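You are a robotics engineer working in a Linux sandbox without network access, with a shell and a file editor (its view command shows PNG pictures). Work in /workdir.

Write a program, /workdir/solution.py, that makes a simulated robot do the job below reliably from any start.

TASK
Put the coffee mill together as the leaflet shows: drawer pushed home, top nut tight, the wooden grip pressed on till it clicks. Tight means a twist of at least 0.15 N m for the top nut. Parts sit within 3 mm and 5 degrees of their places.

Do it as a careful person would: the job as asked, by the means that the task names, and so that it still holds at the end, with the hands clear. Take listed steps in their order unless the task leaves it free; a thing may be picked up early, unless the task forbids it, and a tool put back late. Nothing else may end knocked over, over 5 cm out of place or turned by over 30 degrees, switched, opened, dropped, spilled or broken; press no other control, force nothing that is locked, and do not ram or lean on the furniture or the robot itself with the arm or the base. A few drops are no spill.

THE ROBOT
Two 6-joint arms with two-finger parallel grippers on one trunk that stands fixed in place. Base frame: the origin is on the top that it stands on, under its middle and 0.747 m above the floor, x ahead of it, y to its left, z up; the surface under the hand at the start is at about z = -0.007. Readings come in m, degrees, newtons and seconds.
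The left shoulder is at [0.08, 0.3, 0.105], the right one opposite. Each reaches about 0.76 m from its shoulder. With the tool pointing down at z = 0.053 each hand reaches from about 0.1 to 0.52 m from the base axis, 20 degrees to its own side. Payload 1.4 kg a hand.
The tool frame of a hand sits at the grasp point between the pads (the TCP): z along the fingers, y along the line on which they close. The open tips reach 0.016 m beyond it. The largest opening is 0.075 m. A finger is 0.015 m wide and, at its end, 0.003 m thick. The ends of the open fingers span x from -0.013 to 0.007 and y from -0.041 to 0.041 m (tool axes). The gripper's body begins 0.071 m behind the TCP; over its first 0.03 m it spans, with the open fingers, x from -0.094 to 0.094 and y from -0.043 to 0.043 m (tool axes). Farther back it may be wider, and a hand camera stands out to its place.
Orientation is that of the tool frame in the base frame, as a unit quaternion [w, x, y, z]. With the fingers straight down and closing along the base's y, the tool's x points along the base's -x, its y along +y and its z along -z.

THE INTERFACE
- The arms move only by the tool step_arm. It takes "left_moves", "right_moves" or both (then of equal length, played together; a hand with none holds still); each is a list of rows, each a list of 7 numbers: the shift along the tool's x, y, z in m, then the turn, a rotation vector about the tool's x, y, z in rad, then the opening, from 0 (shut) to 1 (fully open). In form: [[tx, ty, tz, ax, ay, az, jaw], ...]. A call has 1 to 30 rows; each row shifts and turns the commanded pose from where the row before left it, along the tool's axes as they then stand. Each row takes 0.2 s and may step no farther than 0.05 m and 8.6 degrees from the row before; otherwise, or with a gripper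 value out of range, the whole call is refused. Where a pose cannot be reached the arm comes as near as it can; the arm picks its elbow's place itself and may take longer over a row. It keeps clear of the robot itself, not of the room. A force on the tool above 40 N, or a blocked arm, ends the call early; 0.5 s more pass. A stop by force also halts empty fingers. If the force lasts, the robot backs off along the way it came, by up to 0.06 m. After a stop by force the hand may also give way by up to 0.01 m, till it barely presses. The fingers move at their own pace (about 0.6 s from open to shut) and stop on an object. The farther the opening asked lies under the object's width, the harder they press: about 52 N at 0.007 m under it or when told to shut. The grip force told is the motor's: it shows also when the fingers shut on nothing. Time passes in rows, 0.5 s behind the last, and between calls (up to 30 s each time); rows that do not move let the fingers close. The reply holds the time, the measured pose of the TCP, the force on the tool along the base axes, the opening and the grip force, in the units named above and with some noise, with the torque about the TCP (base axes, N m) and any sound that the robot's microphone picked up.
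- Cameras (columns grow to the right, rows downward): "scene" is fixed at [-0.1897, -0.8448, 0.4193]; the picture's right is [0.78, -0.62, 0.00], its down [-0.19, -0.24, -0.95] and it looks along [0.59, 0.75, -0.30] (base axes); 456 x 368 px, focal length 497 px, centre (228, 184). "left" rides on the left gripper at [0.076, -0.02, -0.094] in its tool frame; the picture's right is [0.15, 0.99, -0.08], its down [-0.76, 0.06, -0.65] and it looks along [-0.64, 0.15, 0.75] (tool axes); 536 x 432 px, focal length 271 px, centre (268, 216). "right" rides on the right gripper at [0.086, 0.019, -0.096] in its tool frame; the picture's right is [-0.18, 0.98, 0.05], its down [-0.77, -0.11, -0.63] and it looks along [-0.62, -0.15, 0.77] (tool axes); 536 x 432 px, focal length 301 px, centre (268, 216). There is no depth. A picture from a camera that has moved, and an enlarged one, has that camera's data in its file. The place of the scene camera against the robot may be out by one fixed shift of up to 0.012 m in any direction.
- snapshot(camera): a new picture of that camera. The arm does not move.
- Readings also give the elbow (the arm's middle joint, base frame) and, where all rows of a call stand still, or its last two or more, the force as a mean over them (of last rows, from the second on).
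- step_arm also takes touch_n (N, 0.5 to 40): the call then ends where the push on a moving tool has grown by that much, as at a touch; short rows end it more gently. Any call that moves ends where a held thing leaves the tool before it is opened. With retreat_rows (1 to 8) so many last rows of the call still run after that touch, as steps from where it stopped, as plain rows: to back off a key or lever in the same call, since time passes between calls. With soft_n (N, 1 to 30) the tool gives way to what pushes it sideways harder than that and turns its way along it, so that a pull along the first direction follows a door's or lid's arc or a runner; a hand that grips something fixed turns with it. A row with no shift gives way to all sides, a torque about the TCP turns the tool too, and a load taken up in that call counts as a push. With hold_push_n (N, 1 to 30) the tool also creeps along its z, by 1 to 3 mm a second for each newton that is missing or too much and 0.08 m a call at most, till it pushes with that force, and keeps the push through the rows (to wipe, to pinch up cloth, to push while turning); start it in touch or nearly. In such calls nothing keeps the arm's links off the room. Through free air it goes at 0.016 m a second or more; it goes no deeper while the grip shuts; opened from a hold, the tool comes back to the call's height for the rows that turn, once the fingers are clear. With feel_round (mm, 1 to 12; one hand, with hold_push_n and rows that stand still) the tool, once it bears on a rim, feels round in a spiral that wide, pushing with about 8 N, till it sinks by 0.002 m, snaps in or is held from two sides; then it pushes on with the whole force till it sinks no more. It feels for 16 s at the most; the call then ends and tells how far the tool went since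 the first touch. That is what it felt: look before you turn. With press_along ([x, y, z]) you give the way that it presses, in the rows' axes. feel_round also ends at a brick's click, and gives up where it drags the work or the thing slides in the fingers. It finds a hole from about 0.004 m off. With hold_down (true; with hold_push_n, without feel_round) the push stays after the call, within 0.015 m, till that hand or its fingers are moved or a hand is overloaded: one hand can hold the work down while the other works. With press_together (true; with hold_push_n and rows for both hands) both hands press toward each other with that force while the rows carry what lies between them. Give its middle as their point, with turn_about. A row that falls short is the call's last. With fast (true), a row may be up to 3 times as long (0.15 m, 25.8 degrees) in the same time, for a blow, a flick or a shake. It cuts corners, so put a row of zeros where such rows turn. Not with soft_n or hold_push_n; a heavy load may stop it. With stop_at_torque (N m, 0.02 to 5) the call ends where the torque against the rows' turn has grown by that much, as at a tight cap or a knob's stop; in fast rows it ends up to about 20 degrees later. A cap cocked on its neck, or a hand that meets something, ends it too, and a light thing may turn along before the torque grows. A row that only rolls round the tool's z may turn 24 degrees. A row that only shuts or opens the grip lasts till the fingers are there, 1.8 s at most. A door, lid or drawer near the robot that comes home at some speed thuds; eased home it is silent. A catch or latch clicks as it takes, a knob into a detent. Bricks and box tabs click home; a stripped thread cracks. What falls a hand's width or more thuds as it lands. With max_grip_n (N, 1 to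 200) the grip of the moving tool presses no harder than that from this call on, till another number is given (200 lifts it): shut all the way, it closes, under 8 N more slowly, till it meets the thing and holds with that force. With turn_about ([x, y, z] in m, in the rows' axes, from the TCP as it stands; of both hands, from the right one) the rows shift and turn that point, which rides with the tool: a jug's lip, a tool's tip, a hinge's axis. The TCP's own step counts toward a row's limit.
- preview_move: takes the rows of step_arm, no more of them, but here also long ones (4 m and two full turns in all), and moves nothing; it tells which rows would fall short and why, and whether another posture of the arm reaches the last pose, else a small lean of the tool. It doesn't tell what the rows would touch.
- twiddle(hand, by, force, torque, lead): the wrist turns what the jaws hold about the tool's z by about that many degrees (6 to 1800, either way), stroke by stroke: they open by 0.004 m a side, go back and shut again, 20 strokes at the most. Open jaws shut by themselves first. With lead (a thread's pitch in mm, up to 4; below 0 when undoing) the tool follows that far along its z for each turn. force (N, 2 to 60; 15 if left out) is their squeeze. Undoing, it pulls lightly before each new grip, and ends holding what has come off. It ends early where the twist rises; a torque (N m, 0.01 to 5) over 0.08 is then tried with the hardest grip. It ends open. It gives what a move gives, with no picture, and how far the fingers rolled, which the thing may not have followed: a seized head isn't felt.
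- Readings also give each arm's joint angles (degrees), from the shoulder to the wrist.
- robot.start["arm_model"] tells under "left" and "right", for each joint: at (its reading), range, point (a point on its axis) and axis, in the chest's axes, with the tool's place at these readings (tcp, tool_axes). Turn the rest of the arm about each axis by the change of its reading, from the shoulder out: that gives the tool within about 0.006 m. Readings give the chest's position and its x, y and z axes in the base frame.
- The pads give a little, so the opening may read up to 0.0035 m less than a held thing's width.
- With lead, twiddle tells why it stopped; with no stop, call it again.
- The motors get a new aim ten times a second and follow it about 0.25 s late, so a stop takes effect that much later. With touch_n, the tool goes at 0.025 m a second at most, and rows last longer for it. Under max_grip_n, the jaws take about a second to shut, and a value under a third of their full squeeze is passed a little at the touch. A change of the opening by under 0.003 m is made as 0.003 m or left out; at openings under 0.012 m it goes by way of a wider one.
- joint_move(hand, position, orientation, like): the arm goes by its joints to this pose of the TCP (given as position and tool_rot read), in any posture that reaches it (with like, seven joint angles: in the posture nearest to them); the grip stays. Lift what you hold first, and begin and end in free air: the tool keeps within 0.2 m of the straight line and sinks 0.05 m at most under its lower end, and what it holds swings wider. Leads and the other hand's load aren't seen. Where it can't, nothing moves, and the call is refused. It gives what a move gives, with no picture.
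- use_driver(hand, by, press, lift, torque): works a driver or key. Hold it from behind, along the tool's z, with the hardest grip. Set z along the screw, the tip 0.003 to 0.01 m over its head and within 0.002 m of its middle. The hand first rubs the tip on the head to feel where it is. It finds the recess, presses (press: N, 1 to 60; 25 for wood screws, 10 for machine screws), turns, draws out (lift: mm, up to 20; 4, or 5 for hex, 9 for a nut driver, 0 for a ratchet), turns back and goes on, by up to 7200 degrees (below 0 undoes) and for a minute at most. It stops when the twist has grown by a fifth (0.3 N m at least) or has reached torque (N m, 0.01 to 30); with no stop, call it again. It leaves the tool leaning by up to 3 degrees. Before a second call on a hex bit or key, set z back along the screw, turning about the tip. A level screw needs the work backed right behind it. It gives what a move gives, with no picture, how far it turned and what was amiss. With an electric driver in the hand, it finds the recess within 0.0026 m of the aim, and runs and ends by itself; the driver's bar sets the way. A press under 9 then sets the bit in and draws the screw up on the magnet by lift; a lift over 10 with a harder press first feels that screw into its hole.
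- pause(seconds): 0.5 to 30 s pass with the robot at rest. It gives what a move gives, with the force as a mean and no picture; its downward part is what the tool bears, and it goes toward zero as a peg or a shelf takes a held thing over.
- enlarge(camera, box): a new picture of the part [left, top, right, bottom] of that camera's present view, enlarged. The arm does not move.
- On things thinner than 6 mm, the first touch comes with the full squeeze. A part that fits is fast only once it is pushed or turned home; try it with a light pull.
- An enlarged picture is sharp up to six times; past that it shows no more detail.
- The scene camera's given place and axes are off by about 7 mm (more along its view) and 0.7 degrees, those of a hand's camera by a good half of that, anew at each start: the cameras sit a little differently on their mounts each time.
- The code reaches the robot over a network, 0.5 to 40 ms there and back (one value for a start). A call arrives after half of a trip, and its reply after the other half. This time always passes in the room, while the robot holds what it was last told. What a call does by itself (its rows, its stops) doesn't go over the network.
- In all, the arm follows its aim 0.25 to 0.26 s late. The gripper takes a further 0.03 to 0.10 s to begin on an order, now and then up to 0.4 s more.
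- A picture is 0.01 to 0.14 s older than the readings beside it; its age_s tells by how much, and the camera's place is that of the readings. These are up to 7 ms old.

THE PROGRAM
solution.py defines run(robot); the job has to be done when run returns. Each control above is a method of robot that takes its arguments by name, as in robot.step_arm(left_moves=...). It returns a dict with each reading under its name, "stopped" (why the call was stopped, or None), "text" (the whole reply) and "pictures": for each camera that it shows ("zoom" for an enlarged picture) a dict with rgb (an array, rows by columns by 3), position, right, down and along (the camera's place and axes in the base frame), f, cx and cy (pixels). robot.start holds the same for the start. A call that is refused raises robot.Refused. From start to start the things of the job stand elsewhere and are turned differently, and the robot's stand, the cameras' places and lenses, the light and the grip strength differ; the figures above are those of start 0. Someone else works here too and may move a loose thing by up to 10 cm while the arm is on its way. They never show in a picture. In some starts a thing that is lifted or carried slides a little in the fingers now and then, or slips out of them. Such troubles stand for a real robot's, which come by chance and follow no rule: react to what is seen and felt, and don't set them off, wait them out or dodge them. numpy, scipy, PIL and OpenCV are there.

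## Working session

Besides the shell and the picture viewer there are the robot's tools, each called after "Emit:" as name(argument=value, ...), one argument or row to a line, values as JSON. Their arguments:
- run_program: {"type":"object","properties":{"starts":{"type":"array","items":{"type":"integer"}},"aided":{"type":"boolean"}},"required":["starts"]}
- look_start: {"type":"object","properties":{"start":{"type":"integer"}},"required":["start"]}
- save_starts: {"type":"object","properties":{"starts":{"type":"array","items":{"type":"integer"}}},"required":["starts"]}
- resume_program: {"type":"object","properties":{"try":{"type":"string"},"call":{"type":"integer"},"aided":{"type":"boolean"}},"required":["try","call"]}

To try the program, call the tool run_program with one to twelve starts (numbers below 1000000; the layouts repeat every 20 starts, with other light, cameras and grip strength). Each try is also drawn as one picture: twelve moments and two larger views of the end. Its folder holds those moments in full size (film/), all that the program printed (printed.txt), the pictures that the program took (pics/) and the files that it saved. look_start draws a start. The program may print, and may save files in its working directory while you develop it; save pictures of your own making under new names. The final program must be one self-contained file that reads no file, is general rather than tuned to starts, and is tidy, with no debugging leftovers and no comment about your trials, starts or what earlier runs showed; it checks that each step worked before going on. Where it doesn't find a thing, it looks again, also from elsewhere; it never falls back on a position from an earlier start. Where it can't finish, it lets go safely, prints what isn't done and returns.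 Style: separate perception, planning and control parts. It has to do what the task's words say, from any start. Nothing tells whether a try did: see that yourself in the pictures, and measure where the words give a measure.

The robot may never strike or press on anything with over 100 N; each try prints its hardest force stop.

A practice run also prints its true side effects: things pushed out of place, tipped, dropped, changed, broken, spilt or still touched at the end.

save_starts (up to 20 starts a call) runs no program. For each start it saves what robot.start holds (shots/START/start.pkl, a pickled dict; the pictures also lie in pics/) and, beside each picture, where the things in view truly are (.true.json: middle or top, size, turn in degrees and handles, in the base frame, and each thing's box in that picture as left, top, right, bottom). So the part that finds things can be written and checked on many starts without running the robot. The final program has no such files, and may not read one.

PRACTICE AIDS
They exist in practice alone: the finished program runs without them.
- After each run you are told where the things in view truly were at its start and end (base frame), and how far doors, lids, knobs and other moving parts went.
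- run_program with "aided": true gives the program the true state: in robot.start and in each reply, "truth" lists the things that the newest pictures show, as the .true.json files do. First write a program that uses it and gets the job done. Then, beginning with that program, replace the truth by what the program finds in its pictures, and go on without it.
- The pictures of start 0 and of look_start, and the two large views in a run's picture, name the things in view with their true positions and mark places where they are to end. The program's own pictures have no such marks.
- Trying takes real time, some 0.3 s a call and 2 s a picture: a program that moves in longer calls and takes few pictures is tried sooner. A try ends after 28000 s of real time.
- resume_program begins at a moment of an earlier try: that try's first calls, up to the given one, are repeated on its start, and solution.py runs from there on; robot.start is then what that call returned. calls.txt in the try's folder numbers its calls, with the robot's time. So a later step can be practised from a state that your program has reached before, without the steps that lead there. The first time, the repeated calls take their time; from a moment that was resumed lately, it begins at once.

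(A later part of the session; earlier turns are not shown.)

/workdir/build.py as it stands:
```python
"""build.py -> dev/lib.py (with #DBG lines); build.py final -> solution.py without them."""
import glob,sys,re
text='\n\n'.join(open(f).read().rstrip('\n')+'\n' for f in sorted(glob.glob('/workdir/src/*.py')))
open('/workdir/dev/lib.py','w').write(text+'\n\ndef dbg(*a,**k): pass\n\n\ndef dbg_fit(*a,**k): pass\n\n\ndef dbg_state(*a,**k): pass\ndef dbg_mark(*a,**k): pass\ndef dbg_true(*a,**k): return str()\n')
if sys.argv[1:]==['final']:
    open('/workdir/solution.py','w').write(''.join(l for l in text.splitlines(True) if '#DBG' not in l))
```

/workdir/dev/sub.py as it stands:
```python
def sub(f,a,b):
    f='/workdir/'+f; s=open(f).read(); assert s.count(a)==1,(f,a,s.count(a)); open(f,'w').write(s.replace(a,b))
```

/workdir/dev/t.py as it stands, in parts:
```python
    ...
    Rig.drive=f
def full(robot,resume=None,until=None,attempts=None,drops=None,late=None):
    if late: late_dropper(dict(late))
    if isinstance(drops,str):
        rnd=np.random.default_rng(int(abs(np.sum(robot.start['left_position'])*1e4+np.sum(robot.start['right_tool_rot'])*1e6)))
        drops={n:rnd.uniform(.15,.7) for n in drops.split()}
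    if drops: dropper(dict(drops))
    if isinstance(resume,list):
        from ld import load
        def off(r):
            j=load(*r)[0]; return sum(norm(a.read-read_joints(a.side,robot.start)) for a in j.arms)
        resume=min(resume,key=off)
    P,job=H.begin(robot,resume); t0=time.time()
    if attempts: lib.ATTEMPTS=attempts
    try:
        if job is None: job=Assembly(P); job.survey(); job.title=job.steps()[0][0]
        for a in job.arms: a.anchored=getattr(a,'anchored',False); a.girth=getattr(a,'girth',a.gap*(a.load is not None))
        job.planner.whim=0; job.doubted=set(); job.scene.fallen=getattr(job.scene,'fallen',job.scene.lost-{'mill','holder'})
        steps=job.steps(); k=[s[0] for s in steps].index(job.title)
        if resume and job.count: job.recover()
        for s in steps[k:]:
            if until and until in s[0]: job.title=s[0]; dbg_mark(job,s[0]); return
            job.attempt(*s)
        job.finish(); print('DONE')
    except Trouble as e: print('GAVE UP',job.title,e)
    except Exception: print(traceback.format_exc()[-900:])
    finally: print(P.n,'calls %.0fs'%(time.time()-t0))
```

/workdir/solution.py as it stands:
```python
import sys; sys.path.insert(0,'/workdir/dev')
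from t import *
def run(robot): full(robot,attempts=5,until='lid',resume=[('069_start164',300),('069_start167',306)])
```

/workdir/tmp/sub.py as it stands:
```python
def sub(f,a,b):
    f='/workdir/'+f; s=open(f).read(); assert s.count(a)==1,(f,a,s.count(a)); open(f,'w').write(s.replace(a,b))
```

Emit:
resume_program(
  try="069_start167",
  call=306,
  aided=true,
)

```text
start 167: the program ran to its end; ended at 678 s after 190 calls; force stops 0; side effects: none; picture: runs/070_start167/film.png
truly, at the start (base frame, m): mill body middle [0.307, 0.004, 0.048], turned 113.0 degrees; mill drawer middle [0.207, 0.168, 0.014], turned -102.0 degrees; burr shaft middle [0.488, -0.168, 0.072], turned 68.0 degrees; ring burr middle [0.389, 0.221, 0.007], turned 63.0 degrees; copper hopper middle [0.287, 0.345, 0.027], turned 92.0 degrees; hopper lid middle [0.521, 0.355, 0.008], turned -163.0 degrees; thrust collar middle [0.592, -0.248, 0.002], turned -60.0 degrees; crank middle [0.457, -0.307, 0.011], turned -160.0 degrees; crank grip middle [0.319, -0.124, 0.009], turned 2.0 degrees; tube cap middle [0.376, 0.406, 0.006], turned -44.0 degrees; tube cap middle [0.446, 0.432, 0.006], turned -79.0 degrees; burr holder middle [0.488, -0.168, 0.009], turned -103.0 degrees; tube cap middle [0.303, 0.44, 0.006], turned -87.0 degrees; tube cap middle [0.517, 0.468, 0.006], turned -81.0 degrees; tube cap middle [0.465, 0.562, 0.006], turned -98.0 degrees; scrap tray middle [0.48, -0.596, 0.015], turned -54.0 degrees
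truly, at the end (base frame, m): mill body middle [0.292, 0.008, 0.048], turned -61.0 degrees; mill drawer middle [0.281, 0.001, 0.026], turned -61.0 degrees; burr shaft middle [0.291, 0.007, 0.124], turned 113.0 degrees; ring burr middle [0.291, 0.008, 0.096], turned -61.0 degrees; copper hopper middle [0.292, 0.007, 0.115], turned 40.0 degrees; hopper lid middle [0.521, 0.355, 0.008], turned -163.0 degrees; thrust collar middle [0.592, -0.248, 0.002], turned -60.0 degrees; crank middle [0.457, -0.307, 0.011], turned -160.0 degrees; crank grip middle [0.319, -0.124, 0.009], turned 2.0 degrees; burr holder middle [0.49, -0.168, 0.009], turned -102.0 degrees; leaflet middle [0.632, 0.039, 0.122], turned -88.0 degrees
496 calls 323s
```

Emit:
resume_program(
  try="069_start164",
  call=300,
  aided=true,
)

```text
start 164: the program ran to its end; ended at 469 s after 65 calls; force stops 0; side effects: none; picture: runs/071_start164/film.png
truly, at the start (base frame, m): mill body middle [0.225, -0.097, 0.044], turned 3.0 degrees; mill drawer middle [0.262, 0.084, 0.009], turned -67.0 degrees; burr shaft middle [0.418, -0.194, 0.068], turned -130.0 degrees; ring burr middle [0.281, -0.294, 0.002], turned -36.0 degrees; copper hopper middle [0.389, 0.242, 0.022], turned 164.0 degrees; hopper lid middle [0.424, 0.004, 0.003], turned -70.0 degrees; thrust collar middle [0.408, -0.27, -0.003], turned -62.0 degrees; crank middle [0.464, -0.414, 0.006], turned 3.0 degrees; top nut middle [0.341, -0.266, 0.001], turned 165.0 degrees; crank grip middle [0.337, -0.183, 0.004], turned -108.0 degrees; tube cap middle [0.485, 0.323, 0.0], turned -87.0 degrees; burr holder middle [0.418, -0.194, 0.004], turned -82.0 degrees; tube cap middle [0.415, 0.401, 0.0], turned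 -107.0 degrees; tube cap middle [0.305, 0.366, 0.0], turned -141.0 degrees; tube cap middle [0.549, 0.326, 0.0], turned -119.0 degrees; tube cap middle [0.395, 0.463, 0.0], turned -110.0 degrees
truly, at the end (base frame, m): mill body middle [0.269, -0.033, 0.044], turned -60.0 degrees; mill drawer middle [0.258, -0.04, 0.021], turned -60.0 degrees; burr shaft middle [0.269, -0.033, 0.122], turned -18.0 degrees; copper hopper middle [0.269, -0.034, 0.113], turned -22.0 degrees; hopper lid middle [0.423, 0.004, 0.003], turned -71.0 degrees; thrust collar middle [0.408, -0.27, -0.003], turned -62.0 degrees; crank middle [0.464, -0.414, 0.006], turned 3.0 degrees; top nut middle [0.341, -0.266, 0.001], turned 165.0 degrees; crank grip middle [0.343, -0.185, 0.004], turned -44.0 degrees; burr holder middle [0.419, -0.194, 0.004], turned -82.0 degrees; leaflet middle [0.634, -0.082, 0.134], turned -97.0 degrees
365 calls 130s
```

```bash
cd /workdir && grep -E "TROUBLE| take |search|TEXT|placed" runs/070_start167/log.txt | cut -c1-110; cat > tmp/e1.py <<'E'
from sub import sub
sub('dev/t.py','drops=None,late=None):','drops=None,late=None,share=(.15,.7)):')
sub('dev/t.py','rnd.uniform(.15,.7)','rnd.uniform(*share)')
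E
./py tmp/e1.py; ./st "attempts=4,drops='shaft ring lid collar crank nut grip',share=(.75,1)"
```

```text
323 407s search hopper
411 550s search hopper [ 54.3 478.4 224.1  30.2 179.4]
416 587s take hopper left 6.68 [  9.5  40.9  79.5  61.2  39.5 -88.3 -33.    4.3 164.8 -61.5 -74.  -93.3 -33.1 
457 631s take hopper left 0.00 [ 28.3  35.2  95.9  60.3  65.5  -5.5 -58.2   3.6  71.4  70.8   1.8   1.1 -58.5 
496 678s placed hopper [ 1.4 -0.2  0.2] TRUE hopper c=[  0.9   0.4 117.5] yaw 101 tilt 0 z [ 88. 148.]
```

Emit:
run_program(
  starts=[169,170,171,172,173,174],
  aided=true,
)

```text
start 169: the program ran to its end; ended at 2020 s after 999 calls; force stops 0; side effects: none; picture: runs/072_start169/film.png
truly, at the start (base frame, m): mill body middle [0.401, 0.08, 0.053], turned -85.0 degrees; mill drawer middle [0.467, 0.376, 0.018], turned 150.0 degrees; burr shaft middle [0.341, -0.17, 0.078], turned -139.0 degrees; ring burr middle [0.379, -0.357, 0.01], turned -163.0 degrees; copper hopper middle [0.326, 0.242, 0.031], turned 99.0 degrees; hopper lid middle [0.148, 0.062, 0.011], turned 112.0 degrees; thrust collar middle [0.165, -0.197, 0.005], turned -177.0 degrees; crank middle [0.309, -0.084, 0.014], turned 33.0 degrees; top nut middle [0.218, -0.184, 0.009], turned -152.0 degrees; crank grip middle [0.49, -0.27, 0.012], turned 14.0 degrees; tube cap middle [0.378, 0.408, 0.008], turned -94.0 degrees; burr holder middle [0.341, -0.17, 0.012], turned -98.0 degrees; tube cap middle [0.281, 0.417, 0.008], turned -150.0 degrees; tube cap middle [0.346, 0.502, 0.008], turned -127.0 degrees; tube cap middle [0.469, 0.505, 0.008], turned -47.0 degrees; tube cap middle [0.403, 0.526, 0.008], turned -118.0 degrees
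truly, at the end (base frame, m): mill body middle [0.317, 0.0, 0.053], turned -61.0 degrees; burr shaft middle [0.316, 0.0, 0.133], turned -61.0 degrees; ring burr middle [0.331, -0.472, 0.021], turned 38.0 degrees; copper hopper middle [0.326, 0.242, 0.031], turned 99.0 degrees; hopper lid middle [0.148, 0.062, 0.011], turned 112.0 degrees; thrust collar middle [0.165, -0.197, 0.005], turned -177.0 degrees; crank middle [0.302, -0.284, 0.014], turned -1.0 degrees; top nut middle [0.218, -0.184, 0.009], turned -152.0 degrees; crank grip middle [0.49, -0.27, 0.012], turned 14.0 degrees; tube cap middle [0.281, 0.417, 0.008], turned -150.0 degrees; tube cap middle [0.378, 0.408, 0.008], turned -94.0 degrees; burr holder middle [0.338, -0.185, 0.012], turned -90.0 degrees; tube cap middle [0.215, 0.45, 0.008], turned -52.0 degrees; tube cap middle [0.346, 0.502, 0.008], turned -127.0 degrees; tube cap middle [0.203, 0.509, 0.008], turned -62.0 degrees; tube cap middle [0.403, 0.526, 0.008], turned -118.0 degrees
To put the drawer in: a part has slipped out of the fingers.
To put the drawer in: the mill isn't where it was.
To put the shaft on: a part has slipped out of the fingers.
To put the ring on: a part has slipped out of the fingers.
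To put the ring on: can't find the ring.
To put the ring on: can't find the ring.
To put the ring on: neither arm can get at it.
GAVE UP put the ring on it didn't work in 4 attempts
999 calls 2037s

start 170: the program ran to its end; ended at 1129 s after 616 calls; force stops 0; side effects: none; picture: runs/072_start170/film.png
truly, at the start (base frame, m): mill body middle [0.222, -0.033, 0.049], turned 34.0 degrees; mill drawer middle [0.437, 0.103, 0.015], turned 75.0 degrees; burr shaft middle [0.407, -0.221, 0.073], turned -177.0 degrees; ring burr middle [0.247, -0.257, 0.008], turned -39.0 degrees; copper hopper middle [0.355, 0.269, 0.028], turned -8.0 degrees; hopper lid middle [0.412, -0.047, 0.009], turned -59.0 degrees; thrust collar middle [0.372, -0.435, 0.003], turned -170.0 degrees; crank middle [0.439, -0.388, 0.011], turned -129.0 degrees; top nut middle [0.372, -0.104, 0.007], turned 168.0 degrees; crank grip middle [0.413, -0.132, 0.01], turned 70.0 degrees; tube cap middle [0.432, 0.357, 0.006], turned -91.0 degrees; tube cap middle [0.357, 0.357, 0.006], turned -75.0 degrees; burr holder middle [0.407, -0.221, 0.01], turned -68.0 degrees; tube cap middle [0.513, 0.337, 0.006], turned -83.0 degrees; tube cap middle [0.302, 0.424, 0.006], turned -69.0 degrees; tube cap middle [0.458, 0.444, 0.006], turned -105.0 degrees
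truly, at the end (base frame, m): mill body middle [0.257, 0.042, 0.049], turned -46.0 degrees; mill drawer middle [0.247, 0.033, 0.027], turned -46.0 degrees; burr shaft middle [0.256, 0.041, 0.127], turned -137.0 degrees; ring burr middle [0.255, -0.013, 0.098], turned -45.0 degrees; copper hopper middle [0.355, 0.269, 0.028], turned -8.0 degrees; hopper lid middle [0.412, -0.047, 0.009], turned -59.0 degrees; thrust collar middle [0.372, -0.435, 0.003], turned -170.0 degrees; crank middle [0.439, -0.388, 0.011], turned -129.0 degrees; top nut middle [0.372, -0.104, 0.007], turned 168.0 degrees; crank grip middle [0.413, -0.132, 0.01], turned 70.0 degrees; tube cap middle [0.245, 0.333, 0.006], turned -80.0 degrees; tube cap middle [0.357, 0.357, 0.006], turned -75.0 degrees; tube cap middle [0.302, 0.424, 0.006], turned -69.0 degrees; tube cap middle [0.234, 0.419, 0.006], turned -124.0 degrees; tube cap middle [0.432, 0.357, 0.006], turned -91.0 degrees; burr holder middle [0.411, -0.22, 0.01], turned -68.0 degrees
To put the shaft on: a part has slipped out of the fingers.
To put the ring on: a part has slipped out of the fingers.
To put the ring on: can't find the ring.
To put the ring on: neither arm can get at it.
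To put the ring on: neither arm can get at it.
GAVE UP put the ring on it didn't work in 4 attempts
616 calls 1288s

start 171: the program ran to its end; ended at 1604 s after 1013 calls; force stops 0; side effects: none; picture: runs/072_start171/film.png
truly, at the start (base frame, m): mill body middle [0.446, 0.024, 0.047], turned 155.0 degrees; mill drawer middle [0.217, 0.274, 0.013], turned -37.0 degrees; burr shaft middle [0.47, -0.125, 0.071], turned -91.0 degrees; ring burr middle [0.363, -0.354, 0.006], turned 98.0 degrees; copper hopper middle [0.199, 0.118, 0.026], turned -112.0 degrees; hopper lid middle [0.412, 0.177, 0.007], turned 100.0 degrees; thrust collar middle [0.366, -0.21, 0.001], turned 42.0 degrees; crank middle [0.614, -0.268, 0.01], turned 85.0 degrees; top nut middle [0.424, -0.177, 0.005], turned 110.0 degrees; crank grip middle [0.319, -0.123, 0.008], turned 59.0 degrees; tube cap middle [0.353, 0.347, 0.005], turned -66.0 degrees; tube cap middle [0.416, 0.406, 0.005], turned -103.0 degrees; tube cap middle [0.476, 0.425, 0.005], turned -71.0 degrees; burr holder middle [0.47, -0.125, 0.008], turned -92.0 degrees; tube cap middle [0.337, 0.492, 0.005], turned -117.0 degrees; tube cap middle [0.397, 0.516, 0.005], turned -103.0 degrees
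truly, at the end (base frame, m): mill body middle [0.298, 0.001, 0.047], turned -60.0 degrees; mill drawer middle [0.286, -0.006, 0.025], turned -60.0 degrees; burr shaft middle [0.297, 0.0, 0.123], turned 71.0 degrees; copper hopper middle [0.298, 0.0, 0.114], turned -95.0 degrees; hopper lid middle [0.298, -0.001, 0.149], turned -42.0 degrees; thrust collar middle [0.274, -0.021, 0.152], turned -6.0 degrees; crank middle [0.614, -0.268, 0.01], turned 85.0 degrees; top nut middle [0.424, -0.177, 0.005], turned 110.0 degrees; crank grip middle [0.319, -0.123, 0.008], turned 59.0 degrees; tube cap middle [0.353, 0.347, 0.005], turned -66.0 degrees; tube cap middle [0.235, 0.399, 0.005], turned -32.0 degrees; tube cap middle [0.416, 0.406, 0.005], turned -103.0 degrees; tube cap middle [0.337, 0.492, 0.005], turned -117.0 degrees; tube cap middle [0.22, 0.524, 0.005], turned -124.0 degrees; tube cap middle [0.476, 0.425, 0.005], turned -71.0 degrees; tube cap middle [0.397, 0.516, 0.005], turned -103.0 degrees
To put the shaft on: a part has slipped out of the fingers.
To put the ring on: a part has slipped out of the fingers.
To put the lid on: a part has slipped out of the fingers.
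To put the collar on: a part has slipped out of the fingers.
To put the collar on: can't find the collar.
To put the collar on: neither arm can get at it.
To put the collar on: neither arm can get at it.
GAVE UP put the collar on it didn't work in 4 attempts
1013 calls 1673s

start 172: the program ran to its end; ended at 1033 s after 633 calls; force stops 0; side effects: cm shaft is still touched; picture: runs/072_start172/film.png
truly, at the start (base frame, m): mill body middle [0.395, -0.044, 0.053], turned -92.0 degrees; mill drawer middle [0.15, 0.056, 0.018], turned -176.0 degrees; burr shaft middle [0.381, -0.255, 0.077], turned 14.0 degrees; ring burr middle [0.364, -0.39, 0.01], turned -51.0 degrees; copper hopper middle [0.405, 0.253, 0.031], turned -19.0 degrees; hopper lid middle [0.382, 0.11, 0.011], turned -29.0 degrees; thrust collar middle [0.304, 0.003, 0.005], turned 118.0 degrees; crank middle [0.256, -0.143, 0.014], turned 151.0 degrees; top nut middle [0.364, -0.152, 0.009], turned 127.0 degrees; crank grip middle [0.519, -0.322, 0.012], turned -124.0 degrees; tube cap middle [0.403, 0.338, 0.008], turned -95.0 degrees; burr holder middle [0.381, -0.255, 0.012], turned -104.0 degrees; tube cap middle [0.479, 0.322, 0.008], turned -102.0 degrees; tube cap middle [0.399, 0.404, 0.008], turned -95.0 degrees; tube cap middle [0.463, 0.399, 0.008], turned -95.0 degrees; tube cap middle [0.273, 0.339, 0.008], turned -57.0 degrees
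truly, at the end (base frame, m): mill body middle [0.292, -0.018, 0.053], turned -15.0 degrees; mill drawer middle [0.288, -0.032, 0.029], turned -15.0 degrees; burr shaft middle [0.226, -0.088, 0.009], turned -127.0 degrees; ring burr middle [0.364, -0.39, 0.01], turned -51.0 degrees; copper hopper middle [0.405, 0.253, 0.031], turned -19.0 degrees; hopper lid middle [0.385, 0.136, 0.011], turned 11.0 degrees; crank middle [0.134, -0.104, 0.014], turned -104.0 degrees; top nut middle [0.364, -0.152, 0.009], turned 127.0 degrees; crank grip middle [0.519, -0.322, 0.012], turned -124.0 degrees; leaflet middle [0.609, -0.039, 0.125], turned -93.0 degrees; burr holder middle [0.383, -0.256, 0.012], turned -105.0 degrees; tube cap middle [0.479, 0.322, 0.008], turned -102.0 degrees; tube cap middle [0.403, 0.338, 0.008], turned -95.0 degrees; tube cap middle [0.273, 0.339, 0.008], turned -57.0 degrees
To put the drawer in: a part has slipped out of the fingers.
To put the drawer in: a part has slipped out of the fingers.
To put the drawer in: a part has slipped out of the fingers.
To put the shaft on: a part has slipped out of the fingers.
To put the shaft on: the fingers missed the shaft.
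To put the shaft on: the fingers missed the shaft.
To put the shaft on: the fingers missed the shaft.
GAVE UP put the shaft on it didn't work in 4 attempts
633 calls 1006s

start 173: the program ran to its end; ended at 1252 s after 796 calls; force stops 0; side effects: cm lid on the floor; picture: runs/072_start173/film.png
truly, at the start (base frame, m): mill body middle [0.425, -0.062, 0.042], turned 22.0 degrees; mill drawer middle [0.187, 0.066, 0.008], turned -143.0 degrees; burr shaft middle [0.396, -0.202, 0.066], turned 97.0 degrees; ring burr middle [0.26, -0.251, 0.001], turned 138.0 degrees; copper hopper middle [0.386, 0.25, 0.021], turned -112.0 degrees; hopper lid middle [0.423, 0.128, 0.002], turned -89.0 degrees; thrust collar middle [0.468, -0.23, -0.004], turned -72.0 degrees; crank middle [0.509, -0.321, 0.005], turned -75.0 degrees; top nut middle [0.331, -0.14, 0.0], turned 98.0 degrees; crank grip middle [0.373, -0.287, 0.003], turned -26.0 degrees; tube cap middle [0.431, 0.322, -0.001], turned -46.0 degrees; tube cap middle [0.368, 0.334, -0.001], turned -55.0 degrees; burr holder middle [0.396, -0.202, 0.003], turned -93.0 degrees; tube cap middle [0.501, 0.369, -0.001], turned -82.0 degrees; tube cap middle [0.267, 0.305, -0.001], turned -135.0 degrees; tube cap middle [0.443, 0.438, -0.001], turned -81.0 degrees
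truly, at the end (base frame, m): mill body middle [0.306, 0.0, 0.042], turned -60.0 degrees; mill drawer middle [0.294, -0.007, 0.02], turned -60.0 degrees; burr shaft middle [0.305, -0.001, 0.12], turned -73.0 degrees; ring burr middle [0.305, -0.001, 0.091], turned -59.0 degrees; copper hopper middle [0.305, -0.001, 0.111], turned -171.0 degrees; thrust collar middle [0.468, -0.23, -0.004], turned -72.0 degrees; crank middle [0.509, -0.321, 0.005], turned -75.0 degrees; top nut middle [0.331, -0.14, 0.0], turned 98.0 degrees; crank grip middle [0.37, -0.293, 0.003], turned -90.0 degrees; tube cap middle [0.267, 0.305, -0.001], turned -135.0 degrees; tube cap middle [0.368, 0.334, -0.001], turned -55.0 degrees; tube cap middle [0.226, 0.403, -0.001], turned -53.0 degrees; tube cap middle [0.341, 0.444, -0.001], turned -75.0 degrees; tube cap middle [0.431, 0.322, -0.001], turned -46.0 degrees; burr holder middle [0.403, -0.213, 0.003], turned -98.0 degrees; tube cap middle [0.443, 0.438, -0.001], turned -81.0 degrees
To put the shaft on: a part has slipped out of the fingers.
To put the ring on: a part has slipped out of the fingers.
To put the lid on: a part has slipped out of the fingers.
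To put the lid on: can't find the lid.
To put the lid on: can't find the lid.
To put the lid on: can't find the lid.
GAVE UP put the lid on it didn't work in 4 attempts
796 calls 1280s

start 174: the program ran to its end; ended at 1120 s after 614 calls; force stops 0; side effects: none; picture: runs/072_start174/film.png
truly, at the start (base frame, m): mill body middle [0.363, 0.01, 0.047], turned 169.0 degrees; mill drawer middle [0.484, 0.148, 0.014], turned -36.0 degrees; burr shaft middle [0.44, -0.214, 0.072], turned -36.0 degrees; ring burr middle [0.364, -0.12, 0.007], turned 111.0 degrees; copper hopper middle [0.643, 0.245, 0.027], turned 121.0 degrees; hopper lid middle [0.3, 0.183, 0.007], turned -39.0 degrees; thrust collar middle [0.436, -0.13, 0.002], turned -178.0 degrees; crank middle [0.251, -0.182, 0.01], turned 93.0 degrees; top nut middle [0.258, 0.003, 0.005], turned 70.0 degrees; crank grip middle [0.339, -0.304, 0.008], turned -110.0 degrees; tube cap middle [0.425, 0.349, 0.005], turned -112.0 degrees; burr holder middle [0.44, -0.214, 0.009], turned -85.0 degrees; tube cap middle [0.495, 0.331, 0.005], turned -55.0 degrees; tube cap middle [0.299, 0.393, 0.005], turned -121.0 degrees; tube cap middle [0.411, 0.453, 0.005], turned -97.0 degrees; tube cap middle [0.569, 0.352, 0.005], turned -64.0 degrees
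truly, at the end (base frame, m): mill body middle [0.297, 0.003, 0.047], turned -59.0 degrees; mill drawer middle [0.285, -0.004, 0.025], turned -59.0 degrees; burr shaft middle [0.341, 0.012, 0.114], turned 88.0 degrees; ring burr middle [0.364, -0.12, 0.007], turned 111.0 degrees; copper hopper middle [0.643, 0.245, 0.027], turned 121.0 degrees; hopper lid middle [0.3, 0.183, 0.007], turned -39.0 degrees; thrust collar middle [0.436, -0.13, 0.002], turned -178.0 degrees; crank middle [0.251, -0.182, 0.01], turned 93.0 degrees; top nut middle [0.133, 0.029, 0.005], turned 35.0 degrees; crank grip middle [0.339, -0.304, 0.008], turned -110.0 degrees; tube cap middle [0.299, 0.393, 0.005], turned -121.0 degrees; tube cap middle [0.425, 0.349, 0.005], turned -112.0 degrees; tube cap middle [0.411, 0.453, 0.005], turned -97.0 degrees; burr holder middle [0.442, -0.215, 0.009], turned -86.0 degrees; tube cap middle [0.374, 0.506, 0.005], turned -116.0 degrees; tube cap middle [0.495, 0.331, 0.005], turned -55.0 degrees
To put the drawer in: a part has slipped out of the fingers.
To put the shaft on: a part has slipped out of the fingers.
To put the shaft on: can't find the shaft.
To put the shaft on: can't find the shaft.
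To put the shaft on: can't find the shaft.
GAVE UP put the shaft on it didn't work in 4 attempts
614 calls 1139s
```

```bash
cd /workdir && python3 build.py final && wc solution.py && wc -l src/* && awk 'length>120' solution.py | head && grep -n "DBG\|dbg" solution.py | head
```

```text
  3172  19211 160127 solution.py
    24 src/00_head.py
   168 src/10_geometry.py
   191 src/20_solids.py
    47 src/21_shapes.py
    14 src/22_gripper.py
   231 src/30_calibration.py
   235 src/32_fit.py
   117 src/34_search.py
   101 src/36_room.py
   181 src/40_scene.py
   148 src/42_tracking.py
   264 src/48_grasps.py
   436 src/50_planning.py
   306 src/60_control.py
   301 src/64_handling.py
   414 src/70_job.py
  3178 total
```

```bash
cd /workdir && cat src/64_handling.py
```

```text
# ---------------------------------------------------------------------------
# Control: looking for parts, taking them and letting them go
# ---------------------------------------------------------------------------

SURVEY = np.array([
    [0, 0, 80, 75, 0, 0], [40, -25, 100, 80, 15, 80], [35, -25, 110, 80, -50, 100], [5, -10, 105, 75, -40, 105],
    [5, -30, 115, 75, -60, 100], [-50, -20, 65, 80, -30, 105], [-65, -20, 110, 75, -60, 75], [-25, -10, 95, 45, 0, 0],
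    [60, -15, 95, 75, 10, -65], [50, -20, 75, 80, -5, -105], [45, -35, 110, 75, -5, -110], [55, -30, 105, 80, 20, -90],
    [40, -10, 95, 75, 40, -95], [50, 15, 70, 75, 45, -105], [40, -5, 45, 75, 60, -105], [-5, 10, 75, 80, 50, -100],
    [-5, -15, 90, 80, 60, -100], [-20, -35, 110, 75, 50, -100], [-25, -25, 100, 80, 15, -105],
    [15, -35, 120, 80, 30, -105], [50, -35, 125, 65, 60, -90], [45, 0, 100, 40, 50, -100]]) * DEG
PARKED = np.array([5, -25, 90, 78, 0, 0]) * DEG


def mirrored(arm, q):
    """The left arm's joint angles, or their mirror image for the right arm."""
    sign = SIDES[arm.side]
    return q * [sign, 1, 1, 1, sign, sign]


class Handler:
    """Moves the arms about the scene, and keeps the scene up to date."""

    def __init__(self, robot):
        self.rig, self.scene = Rig(robot), Scene()
        self.arms, self.parts = self.rig.arms, self.scene.parts
        self.planner = Planner(self.scene, self.arms)
        self.doubted = set()  # the parts that a glance has missed during this step, rightly or not

    def free_arms(self):
        return [arm for arm in self.arms if arm.load is None]

    def held_parts(self):
        return [self.scene.name_of(arm.load) for arm in self.arms if arm.load is not None]

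    def loose_parts(self):
        """The parts that rest on the table by themselves."""
        return [name for name, body in self.parts.items() if body not in self.scene.stack
                and name not in self.held_parts() and body.skin()[:, 2].min() < 4 * MM]

    # Getting about

    def leave(self, arm):
        """Backs an arm out into free air. Empty fingers then shut as it sets off, unless something is between them."""
        self.rig.withdraw(arm)
        if arm.load is None and nearest(self.parts.values(), finger_balls(arm, arm.q, 0)) > 2 * MM:
            arm.opening = 0

    def go(self, arm, q, opening=0):
        """Takes an arm to a posture, and there opens its empty fingers; the other arm makes way if it has to."""
        self.leave(arm)
        other = self.planner.other(arm)
        if apart(cover(arm, q, opening), cover(other, other.q, other.gap)) < 8 * MM:
            self.park(other)
        try:
            route = self.planner.route(arm, q)
        except Trouble:
            self.park(other)
            route = self.planner.route(arm, q, 8 * MM)
        self.rig.travel({arm: route})
        if arm.load is None and opening != arm.opening:
            self.rig.set_gap(arm, opening)

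    def park(self, arm):
        self.leave(arm)
        self.rig.travel({arm: self.planner.route(arm, mirrored(arm, PARKED))})

    def enter(self, arm, way, opening=0):
        """Takes an arm to the beginning of a way in, which it will also leave by."""
        self.go(arm, arm.joints_at(way[0]), opening)
        arm.way = way

    def watch(self, arm, tools, points, elevation=25 * DEG):
        """Takes the other arm clear of this arm's way through some tool poses, to see the points from another side."""
        helper, q = self.planner.other(arm), arm.joints_at(tools)
        swept = np.vstack([*cover(arm, np.vstack([np.linspace(q[0], q[1], 6), q[2:]]), FULL_GAP), as_balls(points)])
        own = unit((tools[-1] @ arm.calibration.mount)[:3, 3] - tools[-1, :3, 3])
        blockers = [*self.scene.stack, *gripper_bodies(tools[-1], 0.03)]
        self.go(helper, self.planner.viewpoint(helper, points, 0.27, elevation, lambda ways: -4 * (ways @ own) ** 2,
                                               blockers, swept))

    # Looking

    def survey(self):
        """Looks the table over with both hands' cameras, calibrates the arms, and finds the parts and all else."""
        rig, scene = self.rig, self.scene
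        views = [rig.look(arm) for arm in self.arms]
        rig.travel({arm: [arm.joints_at(lifted(arm.tool, 0.035) @ turn(1, -4 * DEG))] for arm in self.arms})
        for count, q in enumerate(SURVEY):
            for arm in self.arms:
                arm.opening = FULL_GAP * (count < 2)
            rig.travel({arm: [mirrored(arm, q)] for arm in self.arms})
            views += [rig.look(arm) for arm in self.arms]
        points = calibrate(views)
        scene.lost, volume = set(LOOKS), EdgeVolume(views, WORK_AREA)
        for name in LOOKS:
            if name in scene.lost and (found := scene.search(name, volume)):
                scene.put(name, found[0])
        if len(scene.parts) < 3:
            raise Trouble("the mill's parts aren't on the table")
        points = apply(scene.level(views, [arm.calibration for arm in self.arms]), points)
        scene.room = Room(views, points, list(self.parts.values()))

    def find_lost(self):
        """Looks for the lost parts: where they may have dropped in, around where they were, and all over the table."""
        scene = self.scene
        for look in (self.look_in_seat, self.look_around, self.look_everywhere):
            for name in LOOKS:
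                if name in scene.lost and (name in self.parts or look == self.look_everywhere):
                    look(name)
        scene.room.admit(self.parts.values())

    def look_in_seat(self, name):
        body = self.parts[name]
        for seat in seats_for(name, self.parts):
            last_seen, body.pose = body.pose, seat
            if refit_fallen(self.scene, name, self.close_up(all_round(body), 0.24, 35 * DEG)):
                self.scene.lost.discard(name)
                self.scene.stack += [body] * in_place(name, self.parts)
                return
            body.pose = last_seen

    def look_around(self, name):
        spot, views = self.parts[name].middle() * [1, 1, 0.3], []
        for arm in self.arms:
            self.park(arm)
        for arm in self.free_arms():
            for way in apply(turn(2, heading(arm.shoulder - spot) + np.array([-1.4, 0, 1.4])), [1, 0, 0]):
                posture = self.planner.viewpoint(arm, [spot], 0.33, 55 * DEG, lambda ways: 5 * ways @ way, floor=0.16)
                self.go(arm, posture)
                views.append(self.rig.look(arm))
            self.park(arm)
        self.pick_out(EdgeVolume(views, spot[:2] + [[-0.2], [0.2]]))

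    def look_everywhere(self, name):
        self.pick_out(self.overview())
        if name in self.scene.lost:
            raise Trouble(f"can't find the {name}")

    def review(self):
        """Looks whether the loose parts are still where they were, and notes where those are that have gone."""
        scene, volume = self.scene, self.overview()
        for name in self.loose_parts():
            before = [(thing, thing.pose) for thing in (*self.parts.values(), *volume.views)]
            views = nearest_views(volume.views, self.parts[name].middle(), 6)
            if len(views) > 1 and not refit_standing(scene, name, views):
                scene.lose(name)
            restore(before)
        self.pick_out(volume)
        scene.lost.clear()

    def overview(self):
        views = []
        for arm in self.free_arms():
            postures = mirrored(arm, SURVEY)
            for q in postures[self.planner.clearance(arm, postures, 0) > 25 * MM]:
                self.go(arm, q)
                views.append(self.rig.look(arm))
            self.park(arm)
        return EdgeVolume(views, WORK_AREA)

    def pick_out(self, volume):
        """Searches some pictures for the lost parts, and takes a closer look at each find."""
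        dbg_mark(self, volume)  #DBG
        for name in LOOKS:
            if name in self.scene.lost:
                any(self.examine(name, suspect) for suspect in self.scene.suspects(name, volume))

    def examine(self, name, suspect):
        """Takes a close look at what may be a lost part; tells whether it is."""
        last_seen = [(body, body.pose) for body in self.parts.values()]
        self.scene.put(name, suspect)
        with contextlib.suppress(Trouble):
            views = self.close_up(self.parts[name].corners(1.8), 0.3, 50 * DEG, floor=0.16)
            dbg_mark(self, views)  #DBG
            if refit_tumbled(self.scene, name, views):
                return True
        restore(last_seen)
        self.scene.lose(name)
        return False

    def close_up(self, points, distance, elevation, floor=0.06):
        for arm in self.free_arms():
            self.go(arm, self.planner.viewpoint(arm, points, distance, elevation, None, self.scene.stack, floor=floor))
        return self.views(self.free_arms()[0], points)

    def views(self, arm, points):
        """Close pictures of some points from this arm's camera, and from the other one if it sees them."""
        other = self.planner.other(arm)
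        views = [self.rig.look(a, points) for a in (arm, other) if a is arm or self.rig.sees(a, points)]
        for view, onlooker in zip(views, (other, arm)):
            view.others = gripper_bodies(onlooker.tool, onlooker.gap)
        return views

    def glance(self):
        """Looks whether the loose parts that are in plain view are still where they were."""
        for arm in self.arms:
            view, other = self.rig.look(arm), self.planner.other(arm)
            view.others = gripper_bodies(other.tool, other.gap)
            for name in sorted(set(self.loose_parts()) - self.doubted):
                sight_line = as_balls(np.linspace(view.pose[:3, 3], self.parts[name].middle(), 20))
                if apart(sight_line, arm_balls(other, other.q)) > 0 and is_gone(self.scene, name, view):
                    self.doubted.add(name)
                    raise self.scene.lose(name)

    def confirm(self, arm, name):
        """Checks that a part on the table is still where it was, and refines its pose."""
        body = self.parts[name]
        before, points = body.skin(), np.vstack([member.corners() for member in self.scene.group(name)])
        if not refit_standing(self.scene, name, self.views(arm, points)):
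            raise self.scene.lose(name)
        if norm(body.skin() - before, axis=1).max() > 8 * MM:
            raise Trouble(f"the {name} has shifted")

    def sight(self, arm, focus=()):
        """Refines how the held part sits in the hand and, with points to focus on there, where the mill is."""
        name = self.scene.name_of(arm.load)
        views = self.views(arm, np.vstack([arm.load.corners(), *focus]))
        seen = refit_held(self.scene, name, apply(arm.tool, PAD), views, len(focus) > 0)
        arm.hold = inverse(arm.tool) @ arm.load.pose
        if not seen:
            raise Trouble(f"the {name} doesn't show in the hand as it should")

    # Taking and letting go

    def take(self, name, transfer):
        rig, arm, body = self.rig, transfer.arm, self.parts[name]
        dbg("take", name, arm.side, transfer.cost, arm.joints_at(np.concatenate([[body.pose], transfer.stations[[0, -1]]]) @ transfer.grasp).ravel() / DEG)  #DBG
        tool = body.pose @ transfer.grasp
        away = hover(body, tool)
        self.enter(arm, way_to(tool, away), opening_for(transfer.width))
        self.confirm(arm, name)
        self.glance()
        tool = shift(away - 5 * MM * unit(away)) @ body.pose @ transfer.grasp
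        rig.trim(arm, tool, apply(tool, PAD), spread(2, 4, 2, 2))
        rig.slide(arm, shift(3 * MM * unit(away)) @ body.pose @ transfer.grasp)
        self.confirm(arm, name)
        self.close_on(arm, name, body.pose @ transfer.grasp, transfer.width)
        arm.weight, arm.way = WEIGHTS.get(name, 0.0), way_to(arm.way[-1], norm(away) * UP)
        rig.withdraw(arm)
        self.sight(arm)

    def close_on(self, arm, name, tool, width):
        pad = apply(tool, PAD)
        self.rig.trim(arm, tool, pad, spread(1.2, 1.2, 1, 1))
        self.rig.set_gap(arm, 0)
        dbg("gap", arm.gap / MM, width / MM)  #DBG
        if not max(width - 4.5 * MM, 1 * MM) < arm.gap < width + 3 * MM:
            raise Trouble(f"the fingers missed the {name}")
        arm.load, arm.hold, arm.girth = self.parts[name], inverse(arm.tool) @ self.parts[name].pose, arm.gap
        arm.hold[1, 3] -= apply(inverse(arm.tool), pad)[1]

    def fetch(self, name, transfer, focus, elevation=25 * DEG):
        """Brings a part to the first station of its transfer, while the other camera watches some points."""
        arm, body = transfer.arm, self.parts[name]
        self.watch(arm, np.concatenate([[body.pose], transfer.stations]) @ transfer.grasp, focus, elevation)
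        if self.rig.sees(self.planner.other(arm), self.parts["mill"].corners()) and arm.load is not self.parts["mill"]:
            self.confirm(self.planner.other(arm), "mill")
        if arm.load is None:
            self.take(name, transfer)
        self.enter(arm, transfer.stations @ inverse(arm.hold))

    def bring(self, arm, pose, point, tolerance, tries=12, on_arc=False):
        """Trims the held part to a pose; the tolerance holds at a point (mm) of the part."""
        return self.rig.trim(arm, pose @ inverse(arm.hold), arm.load.at(pose).point(point), tolerance, tries, on_arc)

    def release(self, arm):
        arm.weight = 0.0
        self.rig.relax(arm)
        arm.unload()
        self.rig.set_gap(arm, opening_for(arm.gap - 4 * MM))

    def carry(self, name, transfer):
        """Moves a part to another place on the table."""
        arm, body, place = transfer.arm, self.parts[name], transfer.stations[-1]
        self.fetch(name, transfer, body.at(place).corners(), 40 * DEG)
        with contextlib.suppress(Trouble):
            self.sight(arm)
        self.rig.slide(arm, lifted(place, 9 * MM) @ inverse(arm.hold))
        self.bring(arm, lifted(place, 7 * MM), (0, 0, 0), spread(3, 3, 1.5, 2))
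        self.rig.slide(arm, lifted(place, -3 * MM) @ inverse(arm.hold), 3 * MM)
        self.release(arm)
        body.pose = settled(body.at(aligned(body.pose, place[:3, 2])))
        if not lying(body):
            self.scene.fallen.discard(name)
        arm.way = way_to(arm.way[-1], 28 * MM * unit(hover(body, arm.tool)))
        self.rig.withdraw(arm)
        self.confirm(arm, name)

    def recover(self):
        """Brings the arms back into free air after something went wrong, and notes what they have lost."""
        with contextlib.suppress(Slip):
            self.rig.relax(*self.arms)
        for arm in sorted(self.arms, key=Arm.has_slipped, reverse=True):
            width = max(arm.gap, arm.girth)
            if arm.has_slipped():
                self.scene.lose(self.scene.name_of(arm.load))
                arm.unload()
            if arm.load is None and arm.gap > arm.opening + 2 * MM:
                self.rig.set_gap(arm, opening_for(width - 4 * MM))
            self.rig.withdraw(arm)
```

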